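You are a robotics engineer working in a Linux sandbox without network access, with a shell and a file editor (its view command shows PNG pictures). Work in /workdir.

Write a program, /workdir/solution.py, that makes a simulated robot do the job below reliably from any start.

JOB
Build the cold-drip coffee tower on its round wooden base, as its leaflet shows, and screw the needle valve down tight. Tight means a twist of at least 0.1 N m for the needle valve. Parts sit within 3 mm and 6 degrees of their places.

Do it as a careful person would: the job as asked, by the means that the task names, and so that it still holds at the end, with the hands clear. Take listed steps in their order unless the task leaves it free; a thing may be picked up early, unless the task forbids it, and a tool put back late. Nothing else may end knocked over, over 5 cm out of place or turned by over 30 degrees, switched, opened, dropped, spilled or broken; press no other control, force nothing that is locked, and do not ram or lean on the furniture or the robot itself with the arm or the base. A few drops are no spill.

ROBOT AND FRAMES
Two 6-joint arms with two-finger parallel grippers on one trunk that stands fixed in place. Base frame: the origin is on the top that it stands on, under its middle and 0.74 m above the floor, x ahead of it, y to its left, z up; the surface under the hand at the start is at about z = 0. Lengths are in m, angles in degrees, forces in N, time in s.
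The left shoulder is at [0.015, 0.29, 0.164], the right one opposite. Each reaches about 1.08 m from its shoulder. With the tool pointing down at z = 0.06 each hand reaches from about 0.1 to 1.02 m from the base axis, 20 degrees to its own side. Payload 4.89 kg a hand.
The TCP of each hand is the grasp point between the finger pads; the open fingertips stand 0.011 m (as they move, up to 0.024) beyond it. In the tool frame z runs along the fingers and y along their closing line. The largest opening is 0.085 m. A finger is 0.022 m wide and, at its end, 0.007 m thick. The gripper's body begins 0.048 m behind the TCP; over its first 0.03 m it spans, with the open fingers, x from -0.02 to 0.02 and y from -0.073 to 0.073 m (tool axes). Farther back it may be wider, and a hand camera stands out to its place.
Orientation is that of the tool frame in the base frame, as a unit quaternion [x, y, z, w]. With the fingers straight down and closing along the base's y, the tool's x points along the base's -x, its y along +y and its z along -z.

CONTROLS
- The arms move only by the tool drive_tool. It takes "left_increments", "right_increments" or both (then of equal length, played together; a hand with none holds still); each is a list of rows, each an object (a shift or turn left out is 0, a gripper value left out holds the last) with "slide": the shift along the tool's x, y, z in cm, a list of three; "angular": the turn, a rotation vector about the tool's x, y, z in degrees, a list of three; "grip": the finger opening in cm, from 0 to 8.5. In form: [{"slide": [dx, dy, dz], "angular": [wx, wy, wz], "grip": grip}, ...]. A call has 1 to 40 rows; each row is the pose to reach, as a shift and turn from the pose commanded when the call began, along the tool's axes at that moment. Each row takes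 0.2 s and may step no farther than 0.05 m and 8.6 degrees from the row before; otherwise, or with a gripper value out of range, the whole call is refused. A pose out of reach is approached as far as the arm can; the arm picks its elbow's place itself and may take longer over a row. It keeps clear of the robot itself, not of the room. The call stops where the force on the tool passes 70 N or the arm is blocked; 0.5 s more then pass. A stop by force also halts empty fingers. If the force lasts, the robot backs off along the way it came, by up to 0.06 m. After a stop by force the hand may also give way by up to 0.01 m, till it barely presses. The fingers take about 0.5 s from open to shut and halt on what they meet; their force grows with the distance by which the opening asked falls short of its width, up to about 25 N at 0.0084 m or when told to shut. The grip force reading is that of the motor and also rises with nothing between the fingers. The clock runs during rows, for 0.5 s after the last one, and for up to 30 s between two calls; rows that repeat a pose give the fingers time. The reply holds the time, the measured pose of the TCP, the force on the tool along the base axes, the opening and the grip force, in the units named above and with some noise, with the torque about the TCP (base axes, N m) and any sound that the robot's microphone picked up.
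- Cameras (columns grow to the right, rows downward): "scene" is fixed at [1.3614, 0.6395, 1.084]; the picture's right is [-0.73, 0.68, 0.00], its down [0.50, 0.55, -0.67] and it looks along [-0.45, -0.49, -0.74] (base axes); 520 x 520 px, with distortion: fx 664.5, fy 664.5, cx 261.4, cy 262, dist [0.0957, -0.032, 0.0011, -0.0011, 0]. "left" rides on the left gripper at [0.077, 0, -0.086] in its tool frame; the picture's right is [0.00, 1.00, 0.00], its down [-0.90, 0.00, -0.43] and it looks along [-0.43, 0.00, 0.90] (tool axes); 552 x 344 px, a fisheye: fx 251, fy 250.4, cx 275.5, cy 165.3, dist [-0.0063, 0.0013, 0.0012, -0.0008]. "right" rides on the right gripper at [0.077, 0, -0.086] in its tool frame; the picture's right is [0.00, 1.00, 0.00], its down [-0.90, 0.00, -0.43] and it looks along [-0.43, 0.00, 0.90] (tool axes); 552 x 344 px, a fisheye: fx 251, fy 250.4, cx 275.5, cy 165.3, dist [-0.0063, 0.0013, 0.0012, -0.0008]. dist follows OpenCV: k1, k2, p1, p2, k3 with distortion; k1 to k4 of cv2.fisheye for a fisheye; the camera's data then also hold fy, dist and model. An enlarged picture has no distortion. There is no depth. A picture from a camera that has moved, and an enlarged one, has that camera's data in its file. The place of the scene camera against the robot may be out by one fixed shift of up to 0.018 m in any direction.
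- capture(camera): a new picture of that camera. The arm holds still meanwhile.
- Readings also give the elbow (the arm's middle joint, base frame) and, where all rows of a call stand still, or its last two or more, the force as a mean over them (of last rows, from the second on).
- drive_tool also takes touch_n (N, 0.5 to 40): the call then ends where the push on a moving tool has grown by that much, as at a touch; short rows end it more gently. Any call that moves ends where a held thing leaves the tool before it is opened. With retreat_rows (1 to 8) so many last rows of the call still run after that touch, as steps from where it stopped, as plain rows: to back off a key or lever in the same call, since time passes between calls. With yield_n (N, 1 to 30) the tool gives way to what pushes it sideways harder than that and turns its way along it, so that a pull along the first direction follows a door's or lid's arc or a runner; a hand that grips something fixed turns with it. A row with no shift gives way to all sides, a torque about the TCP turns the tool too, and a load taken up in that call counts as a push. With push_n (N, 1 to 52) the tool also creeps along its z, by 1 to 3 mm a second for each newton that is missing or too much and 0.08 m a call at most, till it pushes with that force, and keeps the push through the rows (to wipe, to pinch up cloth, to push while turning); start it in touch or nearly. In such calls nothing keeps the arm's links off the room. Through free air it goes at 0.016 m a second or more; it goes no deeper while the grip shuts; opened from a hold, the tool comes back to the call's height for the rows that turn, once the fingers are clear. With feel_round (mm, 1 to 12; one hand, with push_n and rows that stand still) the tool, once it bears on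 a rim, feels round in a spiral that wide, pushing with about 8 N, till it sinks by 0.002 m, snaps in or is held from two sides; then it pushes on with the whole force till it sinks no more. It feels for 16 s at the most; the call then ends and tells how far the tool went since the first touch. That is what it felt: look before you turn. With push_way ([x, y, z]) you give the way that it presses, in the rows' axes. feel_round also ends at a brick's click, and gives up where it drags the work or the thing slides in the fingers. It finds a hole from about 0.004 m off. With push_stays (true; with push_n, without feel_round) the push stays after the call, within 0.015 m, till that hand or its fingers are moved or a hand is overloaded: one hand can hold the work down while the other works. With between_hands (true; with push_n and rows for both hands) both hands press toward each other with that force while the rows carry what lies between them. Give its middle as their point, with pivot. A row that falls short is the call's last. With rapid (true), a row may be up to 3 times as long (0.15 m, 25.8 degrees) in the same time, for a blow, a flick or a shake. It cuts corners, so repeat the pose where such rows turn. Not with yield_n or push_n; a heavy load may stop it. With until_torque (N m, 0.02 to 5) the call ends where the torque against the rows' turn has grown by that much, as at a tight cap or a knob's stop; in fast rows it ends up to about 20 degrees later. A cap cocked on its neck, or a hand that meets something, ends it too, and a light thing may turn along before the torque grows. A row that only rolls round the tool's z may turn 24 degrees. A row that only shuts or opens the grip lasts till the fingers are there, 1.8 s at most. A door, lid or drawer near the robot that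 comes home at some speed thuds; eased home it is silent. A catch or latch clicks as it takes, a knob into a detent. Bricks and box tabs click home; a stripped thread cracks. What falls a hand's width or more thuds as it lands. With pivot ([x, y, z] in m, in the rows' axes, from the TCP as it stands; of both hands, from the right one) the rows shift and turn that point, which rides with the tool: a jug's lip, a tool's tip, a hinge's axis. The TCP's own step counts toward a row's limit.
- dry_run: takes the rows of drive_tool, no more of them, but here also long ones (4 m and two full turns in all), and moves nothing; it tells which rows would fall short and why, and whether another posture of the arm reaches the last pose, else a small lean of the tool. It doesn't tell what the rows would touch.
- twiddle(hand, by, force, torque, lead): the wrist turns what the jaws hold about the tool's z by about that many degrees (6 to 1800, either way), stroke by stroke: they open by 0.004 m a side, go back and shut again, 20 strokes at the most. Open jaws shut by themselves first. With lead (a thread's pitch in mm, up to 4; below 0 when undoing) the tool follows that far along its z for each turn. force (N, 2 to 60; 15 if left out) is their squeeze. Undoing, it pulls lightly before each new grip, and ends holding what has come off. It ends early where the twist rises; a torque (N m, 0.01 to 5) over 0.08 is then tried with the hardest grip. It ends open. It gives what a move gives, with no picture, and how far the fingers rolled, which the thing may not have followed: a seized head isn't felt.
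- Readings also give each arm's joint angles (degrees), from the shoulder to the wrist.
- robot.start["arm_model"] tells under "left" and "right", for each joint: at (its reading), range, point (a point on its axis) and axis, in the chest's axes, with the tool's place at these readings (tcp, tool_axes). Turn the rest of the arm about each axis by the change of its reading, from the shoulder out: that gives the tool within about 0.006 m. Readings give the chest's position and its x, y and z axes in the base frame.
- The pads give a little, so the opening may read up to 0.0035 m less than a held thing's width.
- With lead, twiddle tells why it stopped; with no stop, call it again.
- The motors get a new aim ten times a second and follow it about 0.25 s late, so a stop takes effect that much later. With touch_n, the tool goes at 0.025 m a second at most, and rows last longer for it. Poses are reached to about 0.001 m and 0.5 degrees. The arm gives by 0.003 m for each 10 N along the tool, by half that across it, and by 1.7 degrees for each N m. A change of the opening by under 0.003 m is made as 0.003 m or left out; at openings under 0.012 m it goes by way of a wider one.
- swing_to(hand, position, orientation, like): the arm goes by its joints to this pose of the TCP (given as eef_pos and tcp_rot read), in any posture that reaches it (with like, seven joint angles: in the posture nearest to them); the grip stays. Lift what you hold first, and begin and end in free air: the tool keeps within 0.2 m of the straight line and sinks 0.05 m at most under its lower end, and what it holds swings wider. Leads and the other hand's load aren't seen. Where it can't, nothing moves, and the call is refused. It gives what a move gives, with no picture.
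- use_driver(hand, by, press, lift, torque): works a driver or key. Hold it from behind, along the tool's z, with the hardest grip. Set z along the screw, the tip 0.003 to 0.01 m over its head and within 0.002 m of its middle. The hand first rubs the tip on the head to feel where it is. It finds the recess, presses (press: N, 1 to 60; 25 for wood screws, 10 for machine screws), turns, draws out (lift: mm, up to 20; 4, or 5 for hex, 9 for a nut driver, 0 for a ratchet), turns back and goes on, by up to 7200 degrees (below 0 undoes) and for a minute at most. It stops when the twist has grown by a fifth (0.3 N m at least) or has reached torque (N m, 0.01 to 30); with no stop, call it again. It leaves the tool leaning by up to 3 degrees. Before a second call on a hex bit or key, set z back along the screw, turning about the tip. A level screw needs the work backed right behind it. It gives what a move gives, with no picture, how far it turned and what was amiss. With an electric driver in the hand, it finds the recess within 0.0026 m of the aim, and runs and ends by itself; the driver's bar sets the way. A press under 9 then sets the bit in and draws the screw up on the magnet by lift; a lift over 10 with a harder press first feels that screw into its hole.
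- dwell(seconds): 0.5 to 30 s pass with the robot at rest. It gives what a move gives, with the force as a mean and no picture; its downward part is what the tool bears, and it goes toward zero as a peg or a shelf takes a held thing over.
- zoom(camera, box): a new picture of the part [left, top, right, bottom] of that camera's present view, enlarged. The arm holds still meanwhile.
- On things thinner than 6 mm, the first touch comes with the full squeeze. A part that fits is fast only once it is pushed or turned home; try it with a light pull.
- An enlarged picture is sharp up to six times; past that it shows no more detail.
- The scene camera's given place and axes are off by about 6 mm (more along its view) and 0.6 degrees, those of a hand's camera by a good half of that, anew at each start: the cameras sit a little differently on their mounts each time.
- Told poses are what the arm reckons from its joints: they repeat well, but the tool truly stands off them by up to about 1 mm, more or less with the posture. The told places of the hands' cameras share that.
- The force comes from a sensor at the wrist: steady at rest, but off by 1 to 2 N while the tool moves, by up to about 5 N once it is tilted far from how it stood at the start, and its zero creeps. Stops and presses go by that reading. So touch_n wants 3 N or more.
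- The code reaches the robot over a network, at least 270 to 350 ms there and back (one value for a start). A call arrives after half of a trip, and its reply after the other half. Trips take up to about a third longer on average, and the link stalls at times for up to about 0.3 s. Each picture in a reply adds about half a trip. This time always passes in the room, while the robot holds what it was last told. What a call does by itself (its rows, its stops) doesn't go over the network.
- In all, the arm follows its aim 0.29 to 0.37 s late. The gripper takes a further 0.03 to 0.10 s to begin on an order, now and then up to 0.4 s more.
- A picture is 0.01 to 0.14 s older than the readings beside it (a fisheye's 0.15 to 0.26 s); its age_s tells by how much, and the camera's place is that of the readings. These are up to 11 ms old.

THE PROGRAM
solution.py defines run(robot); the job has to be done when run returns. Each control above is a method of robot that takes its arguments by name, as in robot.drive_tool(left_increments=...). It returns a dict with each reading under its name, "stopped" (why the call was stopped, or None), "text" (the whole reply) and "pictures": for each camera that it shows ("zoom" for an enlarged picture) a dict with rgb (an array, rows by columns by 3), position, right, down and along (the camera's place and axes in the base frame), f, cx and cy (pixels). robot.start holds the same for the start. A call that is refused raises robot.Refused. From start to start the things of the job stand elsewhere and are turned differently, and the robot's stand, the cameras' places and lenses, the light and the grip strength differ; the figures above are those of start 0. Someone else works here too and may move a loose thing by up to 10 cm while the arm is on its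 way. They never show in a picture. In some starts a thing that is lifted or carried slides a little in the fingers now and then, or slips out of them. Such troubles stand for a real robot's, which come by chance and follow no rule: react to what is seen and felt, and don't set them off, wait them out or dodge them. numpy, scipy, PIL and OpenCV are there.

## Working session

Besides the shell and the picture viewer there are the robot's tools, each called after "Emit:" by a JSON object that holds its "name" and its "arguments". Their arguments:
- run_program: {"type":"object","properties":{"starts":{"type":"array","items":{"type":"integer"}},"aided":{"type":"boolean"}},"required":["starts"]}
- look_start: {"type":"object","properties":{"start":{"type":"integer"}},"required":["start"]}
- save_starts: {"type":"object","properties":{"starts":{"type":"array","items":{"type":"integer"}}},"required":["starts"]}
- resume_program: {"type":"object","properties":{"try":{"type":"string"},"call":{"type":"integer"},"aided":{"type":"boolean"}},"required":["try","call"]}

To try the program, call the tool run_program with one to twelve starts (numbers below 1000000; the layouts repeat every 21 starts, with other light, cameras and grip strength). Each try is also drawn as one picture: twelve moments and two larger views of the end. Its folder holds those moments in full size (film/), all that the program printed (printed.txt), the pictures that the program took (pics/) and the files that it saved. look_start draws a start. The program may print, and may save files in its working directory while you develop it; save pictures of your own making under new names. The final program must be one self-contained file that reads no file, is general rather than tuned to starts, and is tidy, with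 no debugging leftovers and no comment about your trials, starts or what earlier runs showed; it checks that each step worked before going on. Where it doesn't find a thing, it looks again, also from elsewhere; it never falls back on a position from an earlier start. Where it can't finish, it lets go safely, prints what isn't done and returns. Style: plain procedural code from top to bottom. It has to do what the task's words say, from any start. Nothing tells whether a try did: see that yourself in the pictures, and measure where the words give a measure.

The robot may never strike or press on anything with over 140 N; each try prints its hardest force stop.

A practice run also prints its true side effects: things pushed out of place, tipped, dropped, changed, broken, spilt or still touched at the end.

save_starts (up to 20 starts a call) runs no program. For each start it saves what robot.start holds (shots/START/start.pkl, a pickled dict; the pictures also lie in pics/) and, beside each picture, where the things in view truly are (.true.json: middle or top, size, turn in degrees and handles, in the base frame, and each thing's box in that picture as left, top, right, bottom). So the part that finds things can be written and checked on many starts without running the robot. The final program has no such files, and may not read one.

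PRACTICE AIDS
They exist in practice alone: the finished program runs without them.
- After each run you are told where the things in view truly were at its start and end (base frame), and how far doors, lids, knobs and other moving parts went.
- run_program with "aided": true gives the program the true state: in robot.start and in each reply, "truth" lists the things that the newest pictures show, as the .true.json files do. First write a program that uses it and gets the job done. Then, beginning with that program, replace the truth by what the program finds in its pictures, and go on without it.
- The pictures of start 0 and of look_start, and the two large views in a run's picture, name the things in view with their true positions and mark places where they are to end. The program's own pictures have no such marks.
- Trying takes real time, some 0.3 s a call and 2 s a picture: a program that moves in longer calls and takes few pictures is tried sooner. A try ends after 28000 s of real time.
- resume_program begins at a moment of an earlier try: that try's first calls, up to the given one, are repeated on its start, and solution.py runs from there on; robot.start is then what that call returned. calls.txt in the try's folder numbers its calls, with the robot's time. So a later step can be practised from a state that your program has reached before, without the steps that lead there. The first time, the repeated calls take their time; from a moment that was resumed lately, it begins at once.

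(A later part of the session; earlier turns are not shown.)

```bash
cd /workdir && cat src/k_act.py
```

```text
# ---------------------------------------------------------------- watching the parts

def note(*words):
    pass


def others_than(job, thing):
    return [t for t in job["things"] + job["blocks"] if t is not thing and not t.get("lost")]


def move_to(thing, pose):
    thing["foot"], thing["axes"] = pose["foot"].copy(), pose["axes"]


def inspect(job, hand, thing, freedom, target=None, wider=()):
    """A close look at a thing, and its fit; wider searches are taken only where they agree clearly better."""
    kind, others = thing["kind"], others_than(job, thing)
    picture = look(job, hand, middle_of(thing) if target is None else target, max(RADIUS[kind], 0.4 * HEIGHT[kind]) + 0.022)
    turns = np.arange(-8, 9, 2) if "holes" in thing and not any(thing is t for t in job["built"][1:]) else np.zeros(1)
    fits = [fit([picture], shifted(thing, np.radians([0, 0, 0, 0, 0, turn])), freedom, others) for turn in turns]
    seen = fits[np.argmax([f["agree"] for f in fits] - 0.003 * abs(turns))]
    for factor in wider:
        rough = fit([picture], thing, freedom * factor, others)
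        if rough["agree"] > seen["agree"] + 0.03:
            seen = max(seen, fit([picture], rough, freedom, others), key=lambda f: f["agree"])
    return {**seen, "there": seen["agree"] > LEAST[kind] * (1.15 if kind == "finial" else 0.9) and seen["in_view"] > 0.2, "picture": picture}


def view_from_above(job, target, radius, taken):
    """A picture round a point, from another side than those already taken; in a list that is empty if there is no way."""
    headings, leans, aways = (a.ravel() for a in np.meshgrid(np.arange(0, 360, 15.0), np.arange(-50, 31, 10.0), [0.27, 0.35, 0.45]))
    axes = tool_axes(headings, leans)
    sights = axes @ [-0.2, 0, 0.98]
    eyes = target - aways[:, None] * sights
    places, worth = eyes - axes @ CAMERA_IN_TOOL, -sights[:, 2] - aways
    for picture in taken:
        worth = worth * np.minimum(np.linalg.norm(eyes - picture["eye"], axis=1) / 0.2, 1)
    tall = [t for t in job["built"] + job["leaflets"] if middle_of(t)[2] > target[2] + 0.02]
    rays = target - np.linspace(0.04, 0.27, 24)[:, None] * sights[:, None]
    worth = worth.clip(0) * np.interp(balls_gap(tall, rays, np.zeros(1)), [0, 0.02], [0.2, 1])
    merits = np.array([ease(job, hand, places, axes, 0.085, [0 * UP, -0.04 * UP]) * worth for hand in SIDE])
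    side, best = np.unravel_index(merits.argmax(), merits.shape)
    hand = list(SIDE)[side]
    try:
        park(job, OTHER[hand])
        travel(job, hand, places[best], axes[best], grip=0.085 if job["held"][hand] is None else None)
    except Trouble:
        return []
    return [{**look(job, hand, target, radius), "screens": [dict(held) for held in job["held"].values() if held is not None]}]


def level_under(job, point):
    """The height of the highest flat top under a point: a ring's, the base's, the rack's or the table's."""
    flats = [(t, t["foot"][2] + HEIGHT[t["kind"]]) for t in job["things"] if "holes" in t and not t.get("lost")] + [(job["blocks"][0], RACK[2])]
    return max([0.0] + [top for t, top in flats if top < point[2] and thing_gap(t, np.array([[*point[:2], top]]))[0] < 0.025])


def examine(job, thing, middle, known):
    """Look closely at a place from two sides; gives the pose that a lost part has there, or None."""
    kind, pictures = thing["kind"], []
    for _ in range(2):
        pictures += view_from_above(job, middle, max(RADIUS[kind], HEIGHT[kind] / 2) + 0.03, pictures)
    free = likely_poses(pictures, kind, middle) if pictures else []
    free = [fit(pictures, fit(pictures, pose, loose(2, 2, 4, 4), known), loose(1, 1, 2, 2), known) for pose in free]
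    resting = [{"kind": kind, "foot": seat["foot"], "axes": seat["axes"]} for seat in (thing.get("home"), thing.get("seat")) if seat and pictures]
    for pose in free:
        middle, rest = middle_of(pose), nearest_rest(pose)
        resting += [{**rest, "foot": rest["foot"] + [*middle[:2], level]} for level in {0.0, level_under(job, middle)}]
    options = [fit(pictures, pose, loose(2, 0.3, 0, 3 * lies(pose)), known) for pose in resting]
    options += [{**pose, "agree": pose["agree"] - 0.06} for pose in free if kind != "base"]
    note("examine", pictures, options, thing, known)
    best = max(options, key=lambda pose: pose["agree"] * min(pose["in_view"], 0.4), default=None)
    if best and best["agree"] > 0.9 * LEAST[kind] and best["in_view"] > 0.2:
        return hole_turn(pictures[0], best) if "holes" in thing else best
    return None


def suspects(thing, pictures, target, known):
    """The places round a target where these wide pictures seem to show a lost part, the likeliest first."""
    area = np.clip(target[:2] + [[-0.16], [0.16]], *WORK_AREA)
    guesses = likely_rests(pictures, thing["kind"], area, 4, fallen=True, level=target[2])
    guesses += [(0.3, {"kind": thing["kind"], "foot": pose["foot"], "axes": pose["axes"]}) for pose in (thing.get("home"), thing.get("seat")) if pose]
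    fits = [(score, seen) for score, guess in guesses for seen in fit_all(pictures, guess, loose(2, 0, 0, 4 * lies(guess)), known, 0.25)[:1]]
    note("suspects", pictures, fits, thing, known)
    return [middle_of(seen) for score, seen in sorted(fits, key=lambda f: -f[0] - f[1]["agree"]) if seen["agree"] > 0.75 * least_for(seen)][:3]


def find_again(job, thing):
    """Look for a part that is not where it was: first close by, then all over the table, and everywhere from two sides."""
    thing["lost"], last, examined = True, middle_of(thing), []
    known = [t for t in others_than(job, thing) if not is_held(job, t)]
    low, high = sorted(fence["foot"][1] - np.sign(fence["foot"][1]) * fence["block"][1] / 2 for fence in job["fences"])
    close_by = [(np.r_[last[:2], level], []) for level in (level_under(job, last), 0.0) if not 0 < level < 0.05]
    all_over = [(np.array([x, y, 0]), []) for y in np.arange(low + 0.1, high, 0.19) for x in (0.74, 0.94)]
    all_over.sort(key=lambda place: np.linalg.norm(place[0] - last))
    for target, pictures in 2 * close_by + 3 * all_over:
        pictures += view_from_above(job, target, 0.15, pictures)
        for middle in suspects(thing, pictures, target, known) if pictures else []:
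            if sum(np.linalg.norm(middle - other) < 0.012 for other in examined) < len(pictures) / 2:
                examined.append(middle)
                found = examine(job, thing, middle, known)
                if found:
                    move_to(thing, found)
                    thing.update(lost=False, examined=True)
                    note("search", thing["kind"], len(examined), middle_of(found) * 1000, found["axes"][:, 2], found["agree"])
                    print(f"The {thing['kind']} is found{', fallen over' * bool(is_fallen(thing))}.")
                    return
    raise Missing(f"the {thing['kind']} cannot be found")


def sight(job, hand, thing):
    """Take a close look at a resting part and correct its place; tells whether it was about there, or had to be looked for."""
    freedom, examined = loose(2, 1, 0, 3 * (abs(thing["axes"][2, 2]) < 0.99) + 1.5 * ("holes" in thing)), thing.pop("examined", False)
    if thing["kind"] == "needle" and not lies(thing):
        freedom = np.vstack([loose(0.7, 0.5), np.radians(1.5) * np.array([[0, -0.037, 0, 1, 0, 0], [0.037, 0, 0, 0, 1, 0]])])
    seen = inspect(job, hand, thing, freedom, wider=[2.5])
    note("look", thing, seen)
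    if thing["kind"] == "finial" and not lies(thing):
        over = shifted(thing, np.r_[(seen["foot"] - thing["foot"]) * [1, 1, 0], np.pi, 0, 0])
        for _ in range(2):
            over = fit([seen["picture"]], over, loose(3), others_than(job, thing))
        if over["agree"] > max(seen["agree"] + 0.15 * is_fallen(thing), 0.55):
            note("over", over["agree"])
            move_to(thing, over)
            return False
    if not seen["there"]:
        if not examined:
            find_again(job, thing)
        return examined
    ray = middle_of(seen) - seen["picture"]["eye"]
    seen["foot"][:2] += ray[:2] * (thing["foot"][2] - seen["foot"][2]) / min(ray[2], -0.6 * np.linalg.norm(ray))
    seen["foot"][2] = thing["foot"][2]
    moved = np.linalg.norm(seen["foot"] - thing["foot"])
    move_to(thing, seen)
    return moved < 0.006


def check_hold(job, hand):
    """See how the part sits in the fingers; tells whether it sits about as it did."""
    thing, (p, axes) = job["held"][hand], tcp(job, hand)
    freedom = np.zeros((5, 6))
    freedom[:3, :3], freedom[3:, 3:] = axes.T * np.array([[1.5], [1.0], [1.5]]) * MM, axes.T[:2] * np.radians([[0.5], [2]])
    if "holes" in thing:
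        freedom = np.vstack([freedom, loose(spin=1.5)])
    seen = inspect(job, hand, thing, freedom, wider=[2.5, 5])
    note("hold", thing, seen)
    if not seen["there"]:
        return True
    slid = np.linalg.norm(seen["foot"] - thing["foot"]) > 0.005 or angle_between(seen["axes"], thing["axes"]) > 6
    move_to(thing, seen)
    thing["in_hand"] = axes.T @ (seen["foot"] - p), axes.T @ seen["axes"]
    return not slid


def measure_seat(job, hand, seat):
    """Look at what a part is to stand on, and correct its seat by that."""
    for support in seat["on"]:
        target = support["foot"] + HEIGHT[support["kind"]] * UP * (0.9 if support["kind"] == "post" else 0.7)
        seen = inspect(job, hand, support, loose(2, 1, 0, 1.5 * ("holes" in support)), target)
        note("seat", support, seen)
        if seen["there"]:
            off = (seen["foot"] - support["foot"]) * [1, 1, 0]
            move_to(support, {**seen, "foot": support["foot"] + off * np.clip(np.linalg.norm(off) / 0.002, 0.7, 1)})
        elif support is job["built"][-1] is job["built"][0] and seen["in_view"] > 0.2:
            support["lost"] = True
            raise Trouble("the base is not where it was")
    if len(seat["on"]) == 3:
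        feet = np.array([post["foot"] for post in seat["on"]])
        spokes = (feet - feet.mean(0)) @ [1, 1j, 0]
        seat["foot"][:2], seat["axes"] = feet.mean(0)[:2], turned(np.angle((spokes**3).sum(), deg=True) / 3)
    elif seat["on"]:
        support = seat["on"][0]
        holes = support["foot"] + (HOLES if seat["kind"] in ("post", "finial") else np.zeros((1, 3))) @ support["axes"].T
        seat["foot"][:2] = holes[np.linalg.norm((holes - seat["foot"])[:, :2], axis=1).argmin(), :2]


# ---------------------------------------------------------------- taking and setting down

NUDGES = [0 * UP] * 2 + [far * turned(angle)[:, 0] for far, step in ((0.0015, 90), (0.003, 60)) for angle in range(0, 360, step)]


def grasp_of(thing):
    """The tool's pose in the frame of the part that it holds."""
    place, axes = thing["in_hand"]
    return -axes.T @ place, axes.T


def pose_on(thing, grasp, turn):
    places, axes = poses_round(thing, grasp, turn)
    return places[0, 0], axes[0, 0]


def as_seat(kind, pose):
    """A resting pose as a seat to set a part down in."""
    return {"kind": kind, "foot": pose["foot"].copy(), "axes": pose["axes"], "depth": 0.036 if lies(pose) and kind in GLASS else 0.02, "on": []}


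def take(job, thing, plan):
    """Pinch a part as planned and lift it."""
    hand, kind, lift = plan["hand"], thing["kind"], lift_for(thing) * UP
    note("plan", "take", kind, {**plan, "lean": LEANS[plan.get("number", 0)], "style": STYLES[plan["number"]] if "number" in plan else 9})
    park(job, OTHER[hand])
    p, axes = pose_on(thing, plan["grasp"], plan["turn"])
    travel(job, hand, p + lift, axes, grip=plan["opening"])
    if not sight(job, hand, thing):
        raise Trouble(f"the {kind} has moved")
    p, axes = pose_on(thing, plan["grasp"], plan["turn"])
    slide(job, hand, p + 0.85 * lift, axes)
    if slide(job, hand, p, step=0.005, touch_n=5)["stopped"] and tcp(job, hand)[0][2] > p[2] + 0.002:
        slide(job, hand, p + lift)
        raise Trouble(f"the fingers met something over the {kind}")
    set_grip(job, hand, 0)
    thing["pinch"] = job["now"][hand + "_grip_width"]
    if not (abs(thing["pinch"] - plan["width"]) < 0.004 if "width" in plan else thing["pinch"] > 0.002):
        set_grip(job, hand, plan["opening"])
        slide(job, hand, p + lift, step=0.012)
        raise Trouble(f"the fingers have missed the {kind}")
    p, axes = tcp(job, hand)
    own_axes = thing["axes"] if "holes" in thing else thing["axes"] @ turned(plan["turn"])
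    thing["in_hand"] = axes.T @ (thing["foot"] - p), axes.T @ own_axes
    if kind != "ring":
        thing["in_hand"][0][1] = -plan["grasp"][0] @ plan["grasp"][1][:, 1]
    if kind != "needle":
        thing["home"] = as_seat(kind, thing)
    job["held"][hand] = thing
    slide(job, hand, job["aim"][hand][0] + lift, step=0.012)


def over_seat(job, hand, seat):
    """The tool pose, nearest in turn to the present one, that has the held part in its seat."""
    (places,), (axes,) = poses_round(seat, grasp_of(job["held"][hand]), np.arange(0, 360, 120 if "holes" in seat else 0.25))
    nearest = angle_between(axes, job["aim"][hand][1]).argmin()
    return places[nearest], axes[nearest]


def hover(job, hand, thing, grasp, seat, rise=0.0, grip=None):
    """Take a hand over a seat in the best turn for its grasp; tells how far over the seat it is to let go."""
    turns = np.arange(0, 360, 120) if "holes" in seat else spins(seat)
    (merits,), (shorts,) = setting_merits(job, hand, thing, seat, grasp, turns)
    (places,), (axes,) = poses_round(seat, grasp, turns)
    best = (merits * (1 - 0.0003 * angle_between(axes, job["aim"][hand][1]))).argmax()
    if merits[best] <= 0:
        raise Trouble(f"the {hand} hand cannot bring the {seat['kind']} to its place")
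    park(job, OTHER[hand])
    travel(job, hand, places[best] + (seat["depth"] + 0.014 + rise) * UP, axes[best], grip)
    return shorts[best]


def bring_home(job, hand, seat):
    """Lower a held part into its seat till it is home."""
    thing, depth = job["held"][hand], seat["depth"]
    thing["seat"] = seat
    for nudge in NUDGES:
        short = hover(job, hand, thing, grasp_of(thing), seat)
        if not check_hold(job, hand):
            continue
        measure_seat(job, hand, seat)
        p, axes = over_seat(job, hand, seat)
        slide(job, hand, p + nudge + (depth + 0.008) * UP, axes)
        slide(job, hand, p + nudge + (depth + 0.003) * UP, rest=1)
        for _ in range(3):
            slide(job, hand, p + nudge + (short or -0.003) * UP, step=0.0015, touch_n=4)
            left = tcp(job, hand)[0][2] - p[2] - short
            if left < 0.002:
                break
        note("short", (tcp(job, hand)[0] - p) * 1000, short)
        if left < 0.003:
            return
        slide(job, hand, p + nudge + (depth + 0.014) * UP, step=0.008)
    raise Trouble(f"the {seat['kind']} does not go home")


def settle(thing, seat):
    """Take a part to be in its seat, with the turn about its axis that it has."""
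    move_to(thing, {**seat, "axes": thing["axes"] if is_fallen(seat) else turned(np.degrees(np.arctan2(*thing["axes"][1::-1, 0])))})


def let_go(job, hand, seat):
    """Open the fingers, draw the hand off, and see that the part stays in its seat."""
    thing, job["held"][hand] = job["held"][hand], None
    top = job["aim"][hand][0] + (seat["foot"][2] - thing["foot"][2] + max(seat["depth"] + 0.014, 0.03)) * UP
    set_grip(job, hand, job["now"][hand + "_grip_width"] + 0.007)
    settle(thing, seat)
    slide(job, hand, top, step=0.012)
    if all(support["kind"] == "socket" for support in seat["on"]):
        sight(job, hand, thing)
        return
    seen = inspect(job, hand, thing, loose(1.5, 1.5, 2 * (thing["kind"] != "needle"), 1.5 * ("holes" in thing)), wider=[3])
    note("done", thing, seen)
    off = (seen["foot"] - seat["foot"]) @ seen["picture"]["axes"] * [1, 1, 0.45]
    if np.linalg.norm(off) > 0.005 or seen["axes"][:, 2] @ seat["axes"][:, 2] < np.cos(np.radians(6)):
        seen["there"] = fit([seen["picture"]], thing, loose(0.7, 0.7), others_than(job, thing))["agree"] > max(seen["agree"] - 0.05, LEAST[thing["kind"]])
    if not seen["there"]:
        move_to(thing, seen)
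        thing["lost"] = True
        raise Trouble(f"the {seat['kind']} has not stayed in its place")


def set_down(job, hand, seat):
    bring_home(job, hand, seat)
    let_go(job, hand, seat)
```

```bash
cd /workdir && cat src/l_stage.py src/n_build.py src/o_run.py
```

```text
# ---------------------------------------------------------------- bringing parts within reach

GOOD = 0.3
WAYS = np.array([turned(angle)[:, 0] for angle in range(0, 360, 15)])
# How the needle's tip pulls a part: the tip's height, the height at which it touches, how far behind the part's axis
# it stands there, and the longest pull (mm); then how far it may slant (degrees).
HOOKS = {"lid": (8, 15, 0, 80, 24), "funnel": (2.5, 5.5, 0, 80, 24), "vessel": (19, 19, -10, 80, 12), "chamber": (6, 6, -7, 80, 12),
         "ring": (6, 19, -15, 80, 36), "sieve": (11.5, 21, 13, 30, 36), "filter": (1.5, 4, 25, 30, 36), "finial": (9, 11.5, 17, 20, 36),
         "carafe": (3, 10, 43, 40, 12), "base": (13, 19, 0, 40, 12)}

# Rough pinches on the lying needle: how far from its tip, how far under its axis the fingertips reach, the opening,
# how the closing line is turned from square (degrees), and how much the pinch is worth.
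ROUGH_PINCHES = [(0.083, 0.007, 0.032, (-20, -10, 10, 20), 1.0), (0.083, -0.004, 0.022, (80, 90, 100), 0.9), (0.083, -0.004, 0.031, (45, 60, 120, 135), 0.4),
                 (0.06, 0.005, 0.021, (-20, 0, 20), 0.9), (0.038, 0.004, 0.021, (-20, 0, 20), 0.7), (0.018, 0.003, 0.021, (-20, 0, 20), 0.5)]


def loose_parts(job, kind=None):
    return [t for t in job["things"] if kind in (None, t["kind"]) and not any(t is b for b in job["built"])]


def imagine(job, number):
    """The room as it will be when a step's turn has come, and that step's seat."""
    seats, done = seats_of(job["built"][0]), len(job["built"]) - 1
    left = loose_parts(job)
    for seat in seats[done:number]:
        if seat["kind"] != seats[number]["kind"]:
            del left[[t["kind"] for t in left].index(seat["kind"])]
    return {**job, "things": job["built"] + seats[done:number] + left}, seats[number]


def step_of(job, thing):
    """The step that a loose part is likely to serve."""
    steps = [number for number, step in enumerate(STEPS) if step[0] == thing["kind"] and number >= len(job["built"]) - 1]
    return steps[[t is thing for t in loose_parts(job, thing["kind"])].index(True)]


def spread(thing):
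    """The radius that a resting part takes up on the table."""
    return max(RADIUS[thing["kind"]], lies(thing) * HEIGHT[thing["kind"]] / 2)


def on_table(thing):
    rest = nearest_rest(thing)
    return thing["foot"][2] < rest["foot"][2] + 0.004 and thing["axes"][:, 2] @ rest["axes"][:, 2] > 0.97


def room_at(job, thing, places):
    """The gap that a part would have to all else with its middle over these places of the table."""
    gaps = [leaflet_gap(leaflet, places + 0.01 * UP) for leaflet in job["leaflets"]]
    for other in others_than(job, thing) + job["fences"]:
        if not is_held(job, other):
            gaps.append(thing_gap(other, places + 0.01 * UP) if "block" in other else
                        np.linalg.norm((places - middle_of(other))[..., :2], axis=-1) - spread(other))
    return np.min(gaps, 0) - spread(thing)


def resting_seats(job, thing, away_from=None):
    """Free poses for a part on the table or on the rack, which both hands reach; those that are near and roomy first."""
    kind, places = thing["kind"], grid_over([[0.66, -0.6], [0.93, 0.76]], 0.01).reshape(-1, 3)
    room = room_at(job, thing, places)
    if away_from is not None:
        room = np.minimum(room, np.linalg.norm((places - away_from["foot"])[:, :2], axis=1) - 0.13)
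    inland = np.min([thing_gap(fence, places) for fence in job["fences"]], 0).clip(0, 0.2)
    roomy = peaks(places, np.where(room > 0.015, 0.2 + 6 * np.minimum(room, 0.06) - abs(places[:, 0] - 0.77) + inland, 0), 0.05, 24)
    others = peaks(places, np.where(room > 0.01, 2 - places[:, 0] - abs(places[:, 1] - thing["foot"][1]), 0), 0.035, 70)
    spots = list(places[roomy + others])
    if kind != "ring" and HEIGHT[kind] < 0.08 and away_from is None:
        rack = job["blocks"][0]
        on_rack = rack["foot"] + np.outer([0, -0.035, 0.035, -0.07, 0.07], rack["axes"][:, 1]) + RACK[2] * UP
        spots[8:8] = on_rack[room_at({**job, "blocks": []}, thing, on_rack) > 0.008]
    slender = HEIGHT[kind] > 0.08
    headings = range(0, 360, 30) if is_fallen(thing) or slender and is_held(job, thing) else []
    ways = [way for way in rests(kind, headings) if lies(way) or not (slender or lies(thing) and is_fallen(way))]
    return [as_seat(kind, {**way, "foot": spot + way["foot"]}) for spot in spots for way in ways]


def rough_pinches(job, needle):
    """Plans to take the lying needle by any bit of it that the fingers get at, best first."""
    turn, plans = spins(needle)[0], []
    own_axes, along = needle["axes"] @ turned(turn), needle["axes"][:, 2]
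    for place, dip, opening, yaws, worth in ROUGH_PINCHES:
        headings, leans = (a.ravel() for a in np.meshgrid(np.r_[yaws, np.add(yaws, 180)], np.arange(-50, 51, 10.0)))
        axes, slant = tool_axes(headings + np.degrees(np.arctan2(along[1], along[0])), leans), np.radians(leans)
        corner = np.c_[0.011 * np.clip(leans / 30, -1, 1), 0 * leans, fingertip(0.015) + 0 * leans]
        places = needle["foot"] + place * along - np.einsum("nij,nj->ni", axes, corner)
        places[:, 2] = needle["foot"][2] + place * along[2] - dip + 0.011 * abs(np.sin(slant)) + fingertip(0.015) * np.cos(slant)
        for hand in SIDE:
            merits = worth * ease(job, hand, places, axes, opening, np.outer([0, 0.5, 1], lift_for(needle) * UP), [needle])
            plans += [{"merit": merits[k], "hand": hand, "turn": turn, "opening": opening,
                       "grasp": [(places[k] - needle["foot"]) @ own_axes, own_axes.T @ axes[k]]} for k in np.argsort(-merits)[:3]]
    return sorted(plans, key=lambda plan: -plan["merit"])


def promise(job, thing, after, pose):
    """How well a part serves its step from a pose. It counts a little that it can be carried on from there, or at least be raised."""
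    onward = np.where(STYLES <= SHALLOW, 0.2, np.interp(abs(LEANS), [40, 60, 120, 135, 155], [0.16, 0.11, 0.06, 0.035, 0.005]))[:, None]
    return plan_grasp(job, thing, {hand: np.maximum(after[hand], onward) for hand in SIDE}, pose)["merit"]


def relocate(job, thing, world, seat, least, away_from=None):
    """Put a part down where it serves its seat better than at present, if it can be carried there with the least merit given."""
    proper = plan_grasp(job, thing)["merit"]
    rough = rough_pinches(job, thing)[:6] if thing["kind"] == "needle" and lies(thing) and proper < GOOD else []
    if max([proper] + [plan["merit"] for plan in rough]) <= least:
        return False

    def carry_to(rest):
        plans = [{**plan, "merit": min(plan["merit"], setting_merits(job, plan["hand"], thing, rest, plan["grasp"], spins(rest))[0].max())}
                 for plan in rough]
        return max(plans + ([plan_grasp(job, thing, seat_merits(job, thing, rest))] if proper > least else []), key=lambda plan: plan["merit"])

    after, rests = seat_merits(world, thing, seat), resting_seats(job, thing, away_from)
    best = {"merit": 0.003 + 1.1 * (away_from is None) * promise(world, thing, after, thing)}
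    for enough, rest in zip(np.linspace(0.6, -0.3, len(rests)).clip(0.1 if is_fallen(thing) else GOOD - 0.02), rests):
        later = promise(world, thing, after, rest)
        plan = carry_to(rest) if later > best["merit"] + 0.002 else {"merit": 0.0}
        if plan["merit"] > least and min(later, 3 * plan["merit"]) > best["merit"]:
            best = {"merit": min(later, 3 * plan["merit"]), "plan": plan, "rest": rest}
        if "plan" in best and best["merit"] > min(enough, 2.5 * max([proper] + [plan["merit"] for plan in rough])):
            break
    if "plan" not in best:
        return False
    note("plan", "relocate", thing["kind"], best["merit"], best["rest"]["foot"] * 1000, best["rest"]["axes"][:, 2])
    take(job, thing, best["plan"])
    set_down(job, best["plan"]["hand"], best["rest"])
    return True


def slide_field(job, thing):
    """Places round a part, and how far it would have to slide from each to where it can be taken with ease."""
    grid = middle_of(thing) * [1, 1, 0] + grid_over([[-0.2, -0.2], [0.105, 0.205]], 0.01)
    free = (room_at(job, thing, grid) > min(0.004, room_at(job, thing, grid[20, 20]) - 0.001)) & (grid[..., 0] < grid[20, 20, 0] + 0.015)
    few = np.flatnonzero((LEANS % 15 == 0) & ((STYLES == (LAID_SHALLOW if lies(thing) else UPENDED)) if is_fallen(thing) else (STYLES == DEEP) & (LEANS >= -45) & (LEANS <= 0)))
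    places, axes = poses_round(thing, [g[few] for g in grasps_for(thing["kind"])], spins(thing)[::1 if lies(thing) else 2])
    places = places + (grid[free] - grid[20, 20])[:, None, None]
    axes, good = np.broadcast_to(axes, places.shape + (3,)), np.zeros(free.shape, bool)
    for hand in SIDE:
        good[free] |= ease(job, hand, places, axes, GRIPS[thing["kind"]][0] * MM + max(GAPS), [0 * UP], [thing]).max((1, 2)) > 0.5
    field = np.where(ndimage.binary_erosion(good), 0.0, 9.0)
    for _ in range(30):
        field = np.where(free, ndimage.grey_erosion(field, structure=-0.01 * np.hypot(*np.mgrid[-2:3, -2:3]), mode="constant", cval=9), 9)
    return grid, field


def useful_pulls(job, thing, grid, field):
    """The straight pulls (way, length, worth) that bring a part nearer to where it can be taken, best first."""
    start, pulls = middle_of(thing) * [1, 1, 0], []
    lengths = np.arange(0, 0.0201 if lies(thing) else HOOKS[thing["kind"]][3] * MM + 1e-4, 0.005)
    for way in WAYS:
        path = start + lengths[:, None] * way
        cells = ((path - grid[0, 0])[:, :2] / 0.01).T
        known = ndimage.map_coordinates(np.float64(field < 1), cells, order=1)
        left = ndimage.map_coordinates(field * (field < 1), cells, order=1) / np.maximum(known, 1e-9) + 9 * (known < 0.01)
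        room = room_at(job, thing, path)
        gain = np.where(np.minimum.accumulate(room) > min(0.003, room[0] - 0.0005), left[0] - left, 0)
        best = (gain - 0.3 * lengths).argmax()
        if left[0] < 1 and best > 0:
            pulls.append((way, lengths[best], gain[best] - 0.3 * lengths[best]))
    return sorted(pulls, key=lambda pull: -pull[2])[:8]


def hook_poses(thing, way, headings, slants):
    """Poses of the needle that hook a part to pull it this way, and how far over them it is clear of the part."""
    kind, point = thing["kind"], middle_of(thing) * [1, 1, 0]
    if is_fallen(thing):
        along = abs(way @ thing["axes"][:, 2])
        tip, touch, behind = 0.002, 0.009 if lies(thing) else 0.002, along * HEIGHT[kind] / 2 + np.sqrt(1 - along**2) * RADIUS[kind] + 0.007
    else:
        tip, touch, behind = np.array(HOOKS[kind][:3]) * MM
    if kind == "base":
        point = point + max(HOLES @ thing["axes"].T, key=lambda hole: hole @ way)
    axes = Rotation.from_euler("ZY", np.c_[headings, -slants], degrees=True).as_matrix()
    depths = (touch - tip) * (1 - (behind == 0) * abs(slants) / 40)
    feet = point - behind * way + touch * UP - axes[:, :, 2] * (depths / axes[:, 2, 2])[:, None]
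    return feet, axes, (2 * RADIUS[kind] if lies(thing) else HEIGHT[kind]) + 0.012 - tip


def sink_for(thing):
    """How far the needle slides down a part while it pulls: its rub keeps a standing finial from tipping over."""
    return 0.007 * (thing["kind"] == "finial" and not is_fallen(thing))


def shaft_of(foot, axes):
    """Points along the needle's axis."""
    return foot[..., None, :] + axes[..., None, :, 2] * np.linspace(0.003, 0.08, 30)[:, None]


def hook_merits(job, hand, thing, way, length, grasps):
    """By grasp of the needle: how well a hand can pull a part so, and the needle's best heading and slant for it."""
    most, needle = 12 if lies(thing) else HOOKS[thing["kind"]][4], loose_parts(job, "needle")[0]
    headings, slants = (a.ravel() for a in np.meshgrid(np.arange(0, 360, 10.0), np.arange(-most, most + 1, 12.0)))
    feet, axes, rise = hook_poses(thing, way, headings, slants)
    shaft = shaft_of(feet, axes)
    others = [t for t in others_than(job, thing) if t is not needle]
    clear = np.min([balls_gap(others, shaft + share * length * way, 0.005) for share in (0, 0.5, 1)], 0) > 0
    if lies(thing) or HOOKS[thing["kind"]][2]:
        clear &= np.min([thing_gap(thing, shaft + share * rise * UP).min(1) for share in np.linspace(0, 1, 9)], 0) > 0.004
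    if sink_for(thing):
        # The shaft must not lean forward, or it pushes at the top of the head.
        clear = clear * (abs(axes[:, :, 2] @ way + 0.075) < 0.085) * np.interp(abs(slants), [12, 24, 36], [1, 0.3, 0.1])
    elif thing["kind"] in ("vessel", "chamber") and not lies(thing):
        clear = clear * np.where(axes[:, :, 2] @ way > 0.08, 0.15, 1)
    places = feet + np.einsum("nij,gj->gni", axes, np.reshape(grasps[0], (-1, 3)))
    shifts = [0 * UP, length * way - sink_for(thing) * UP, rise * UP, max(length, 0.03) * way + rise * UP]
    merits = ease(job, hand, places, axes @ np.reshape(grasps[1], (-1, 1, 3, 3)), 0.022, shifts, [needle]) * clear * (1 - 0.005 * abs(slants))
    return merits.max(1), headings[merits.argmax(1)], slants[merits.argmax(1)]


def take_needle(job, thing, pulls):
    """Take the needle in the grasp that serves these pulls best; gives the hand, or None if none serves."""
    needle, grasps = loose_parts(job, "needle")[0], grasps_for("needle")
    useful = np.flatnonzero((abs(LEANS) <= 50) & np.isin(STYLES, (DEEP, LAID_DEEP)))
    after = {hand: np.zeros((len(LEANS), 1)) for hand in SIDE}
    for hand in SIDE:
        for way, length, worth in pulls:
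            merits = hook_merits(job, hand, thing, way, length, [g[useful] for g in grasps])[0]
            after[hand][useful, 0] = np.maximum(after[hand][useful, 0], merits * worth / pulls[0][2])
    plan = plan_grasp(job, needle, after)
    if plan["merit"] <= 0:
        return None
    take(job, needle, plan)
    return plan["hand"]


def pull(job, hand, thing, pulls):
    """Make the best of these pulls with the held needle; tells whether any was within reach."""
    needle = job["held"][hand]
    options = [(hook_merits(job, hand, thing, way, length, grasp_of(needle)), way, length, worth) for way, length, worth in pulls]
    (merit, heading, slant), way, length, _ = max(options, key=lambda o: min(o[0][0][0], 0.6) * o[3])
    note("plan", "pull", thing["kind"], hand, merit, heading, slant, way[:2] * length * 1000)
    if merit[0] <= 0:
        return False

    def tool_pose():
        (foot,), (axes,), rise = hook_poses(thing, way, heading, slant)
        return foot + axes @ grasp_of(needle)[0], axes @ grasp_of(needle)[1], rise * UP

    p, axes, rise = tool_pose()
    park(job, OTHER[hand])
    travel(job, hand, p + rise + 0.03 * way, axes)
    if not (check_hold(job, hand) and sight(job, hand, thing)):
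        return True
    p, axes, rise = tool_pose()
    slide(job, hand, p + rise, axes, rest=1)
    if not slide(job, hand, p, step=0.004, touch_n=4)["stopped"] or tcp(job, hand)[0][2] < p[2] + 0.002:
        gaps = [thing_gap(thing, shaft_of(needle["foot"], needle["axes"]) + k * MM * way).min() for k in range(20)]
        slack = max(np.argmax(np.array(gaps) < 0.003), 1) * MM
        slide(job, hand, job["aim"][hand][0] + (length + slack) * way - sink_for(thing) * needle["axes"][:, 2], step=0.003, touch_n=6)
        thing["foot"] = thing["foot"] + max((tcp(job, hand)[0] - p) @ way - slack, 0) * way
        slide(job, hand, job["aim"][hand][0] - 0.5 * slack * way)
    slide(job, hand, job["aim"][hand][0] * [1, 1, 0] + (p + rise) * UP, step=0.006)
    sight(job, hand, thing)
    return True


def drag(job, thing, next_pulls):
    """Slide a part over the table with the needle's tip for as long as there are pulls to make; tells whether it has moved."""
    track, pulls = [thing["foot"].copy()], next_pulls()
    if not pulls:
        return False
    rack_needle(job)
    hand = take_needle(job, thing, pulls)
    if hand is None:
        return False
    while pulls and len(track) < 16 and pull(job, hand, thing, pulls):
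        track.append(thing["foot"].copy())
        pulls = next_pulls() if len(track) < 4 or np.linalg.norm(track[-1] - track[-4]) > 0.004 else []
    set_down(job, hand, job["held"][hand]["home"])
    return np.linalg.norm(track[-1] - track[0]) > 0.004


def clear_round(job, thing, wanted):
    """Move a neighbour away from a part, if without its neighbours it could be taken with the merit wanted; tells whether one was moved."""
    def distance(other):
        return np.linalg.norm(other["foot"] - thing["foot"]) - spread(other)

    def merit_without(parts):
        return plan_grasp({**job, "things": [t for t in job["things"] if not any(t is part for part in parts)]}, thing)["merit"]

    near = [t for t in loose_parts(job) if t is not thing and on_table(t) and distance(t) < 0.11]
    return merit_without(near) >= wanted and any(relocate(job, t, *imagine(job, step_of(job, t)), 0.1, away_from=thing)
                                                 for t in sorted(near, key=lambda t: distance(t) - merit_without([t])))


def slide_near(job, thing):
    """Slide a part toward a place where it can be taken with ease; tells whether it has moved."""
    if thing["kind"] == "needle" or not on_table(thing):
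        return False
    grid, field = slide_field(job, thing)
    return drag(job, thing, lambda: useful_pulls(job, thing, grid, field))


def widen(job, thing):
    """Move a fence back a little from a part that has rolled up to it; tells whether there was one."""
    near = [fence for fence in job["fences"] if thing_gap(fence, middle_of(thing)[None])[0] < 0.1]
    for fence in near:
        fence["foot"][1] += 0.04 * np.sign(fence["foot"][1])
    return bool(near)


def bring_near(job, thing, world, seat, with_seat):
    """Carry or slide a part till it can be taken in the room as it will be (and, if asked, be set in its seat)."""
    for _ in range(10):
        after = seat_merits(world, thing, seat) if with_seat else None
        present = plan_grasp(world, thing, after)["merit"]
        if present >= min(GOOD - 0.05, 0.6 * max(m.max() for m in after.values()) if after else 1):
            return
        if not (relocate(job, thing, world, seat, 0.15) or clear_round(job, thing, max(GOOD, plan_grasp(job, thing)["merit"] + 0.15))
                or slide_near(job, thing) or relocate(job, thing, world, seat, 0.0)
                or present < 0.1 and (widen(job, thing) or clear_round(job, thing, 0.0))):
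            return


def rack_needle(job):
    """Stand the needle back in the rack if it has been dropped."""
    needle = loose_parts(job, "needle")[0]
    if np.linalg.norm(needle["foot"] - needle["home"]["foot"]) > 0.008:
        bring_near(job, needle, job, needle["home"], True)
        plan = plan_grasp(job, needle, seat_merits(job, needle, needle["home"]))
        if plan["merit"] > 0:
            take(job, needle, plan)
            set_down(job, plan["hand"], needle["home"])


def bring_base_near(job):
    """Where a seat is out of reach, slide the base a little way toward the arms."""
    base, start = job["built"][0], job.setdefault("base was", job["built"][0]["foot"].copy())

    def next_pulls():
        left = 0.044 - np.linalg.norm(base["foot"] - start)
        worlds = [imagine(job, number) for number in (2, 13, 17)]
        if left < 0.006 or all(max(m.max() for m in seat_merits(world, None, seat).values()) > GOOD for world, seat in worlds):
            return []
        pulls = [(way, min(left, 0.02), -way[0]) for way in WAYS if way[0] < -0.7]
        return sorted((p for p in pulls if room_at(job, base, base["foot"] + p[0] * p[1]) > 0.002), key=lambda p: -p[2])

    drag(job, base, next_pulls)

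# ---------------------------------------------------------------- the job

# What each kind of part stands on, unless that is the base, and on how many of them.
SUPPORTS = {"funnel": ("carafe", 1), "post": ("ring", 1), "ring": ("post", 3), "chamber": ("ring", 1), "filter": ("chamber", 1),
            "sieve": ("chamber", 1), "finial": ("ring", 1), "vessel": ("ring", 1), "lid": ("vessel", 1), "needle": ("lid", 1)}


def put_back(job, hand):
    """Set what a hand holds down where it came from, or else on a free spot."""
    thing = job["held"][hand]
    check_hold(job, hand)
    for seat in [thing["home"]] + resting_seats(job, thing):
        if setting_merits(job, hand, thing, seat, grasp_of(thing), spins(seat))[0].max() > 0.02:
            return set_down(job, hand, seat)
    raise Trouble(f"there is no place to put the {thing['kind']} down")


def persist(job, action, *arguments):
    """Do something; after trouble, empty the hands, find what is lost, and try again in another way."""
    for tries_left in range(7, -1, -1):
        try:
            for hand in SIDE:
                if job["held"][hand] is not None:
                    put_back(job, hand)
            for thing in job["things"]:
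                if thing.get("lost"):
                    find_again(job, thing)
            return action(job, *arguments)
        except Trouble as trouble:
            if not tries_left:
                raise
            print(f"Trying again, because {trouble}.")
            job["shunned"].append(job["goal"])


def build_step(job, number):
    """Set the part of one step of the leaflet in its seat."""
    seat = seats_of(job["built"][0])[number]
    kind, count = SUPPORTS.get(seat["kind"], ("base", 1))
    seat["on"] = [t for t in job["built"] if t["kind"] == kind][-count:] or job["built"][:1]
    parts = loose_parts(job, seat["kind"])
    for thing in parts:
        if np.linalg.norm(thing["foot"] - seat["foot"]) < 0.004 and thing["axes"][2, 2] > 0.997:
            settle(thing, seat)
            job["built"].append(thing)
            return
    after = seat_merits(job, None, seat)
    if seat["kind"] == "needle" and plan_grasp(job, parts[0], after)["merit"] < GOOD:
        rack_needle(job)
    plan, thing = max(((plan_grasp(job, t, after), t) for t in parts), key=lambda option: option[0]["merit"])
    if plan["merit"] < GOOD:
        thing = thing if plan["merit"] > 0 else max(parts, key=lambda t: plan_grasp(job, t)["merit"])
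        bring_near(job, thing, job, seat, True)
        plan = plan_grasp(job, thing, seat_merits(job, thing, seat))
    if plan["merit"] <= 0:
        raise Trouble(f"the {seat['kind']} is out of reach")
    hand = plan["hand"]
    if seat["kind"] == "ring":
        hover(job, hand, thing, pose_on({"foot": np.zeros(3), "axes": np.eye(3)}, plan["grasp"], plan["turn"]), seat, 0.01, 0.085)
        measure_seat(job, hand, seat)
    take(job, thing, plan)
    set_down(job, hand, seat)
    job["built"].append(thing)


def stage(job):
    """Before the tower stands in the way, bring near what could not be taken later."""
    for thing in sorted(loose_parts(job), key=lambda t: t["foot"][0]):
        if thing["kind"] not in ("post", "needle"):
            with contextlib.suppress(Trouble):
                persist(job, bring_near, thing, *imagine(job, step_of(job, thing)), False)
    for action in (bring_base_near, rack_needle):
        with contextlib.suppress(Trouble):
            persist(job, action)


def build(job):
    for number in range(len(job["built"]) - 1, len(STEPS)):
        persist(job, build_step, number)
    persist(job, screw_down)


def new_job(robot):
    job = {"robot": robot, "now": dict(robot.start), "held": {hand: None for hand in SIDE}, "mount": {hand: np.zeros(6) for hand in SIDE},
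           "things": [], "blocks": [], "fences": [], "leaflets": [], "built": [], "shunned": [], "goal": None}
    job["aim"] = {hand: tcp(job, hand) for hand in SIDE}
    return job


def leave(job, hand):
    """Set down what a hand still holds, at worst by lowering it till it touches, and take the hand away."""
    try:
        if job["held"][hand] is not None:
            put_back(job, hand)
    except Trouble:
        if job["held"][hand] is not None:
            top, job["held"][hand] = job["aim"][hand][0], None
            slide(job, hand, top * [1, 1, 0], step=0.004, touch_n=4)
            set_grip(job, hand, job["now"][hand + "_grip_width"] + 0.007)
            slide(job, hand, top, step=0.012)
    park(job, hand)


def run(robot):
    job = new_job(robot)
    try:
        persist(job, learn_mounts, survey(job))
        stage(job)
        build(job)
        print("The tower is built and the needle valve is tight.")
    except (Trouble, Missing) as trouble:
        undone = [f"setting the {kind}" for kind, _, _ in STEPS[max(len(job["built"]) - 1, 0):]] + ["tightening the needle valve"]
        print(f"Stopped because {trouble}. Not done: {', '.join(undone)}.")
    for hand in SIDE:
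        try:
            leave(job, hand)
        except (Trouble, Missing) as trouble:
            print(f"The {hand} hand is not parked: {trouble}.")
```

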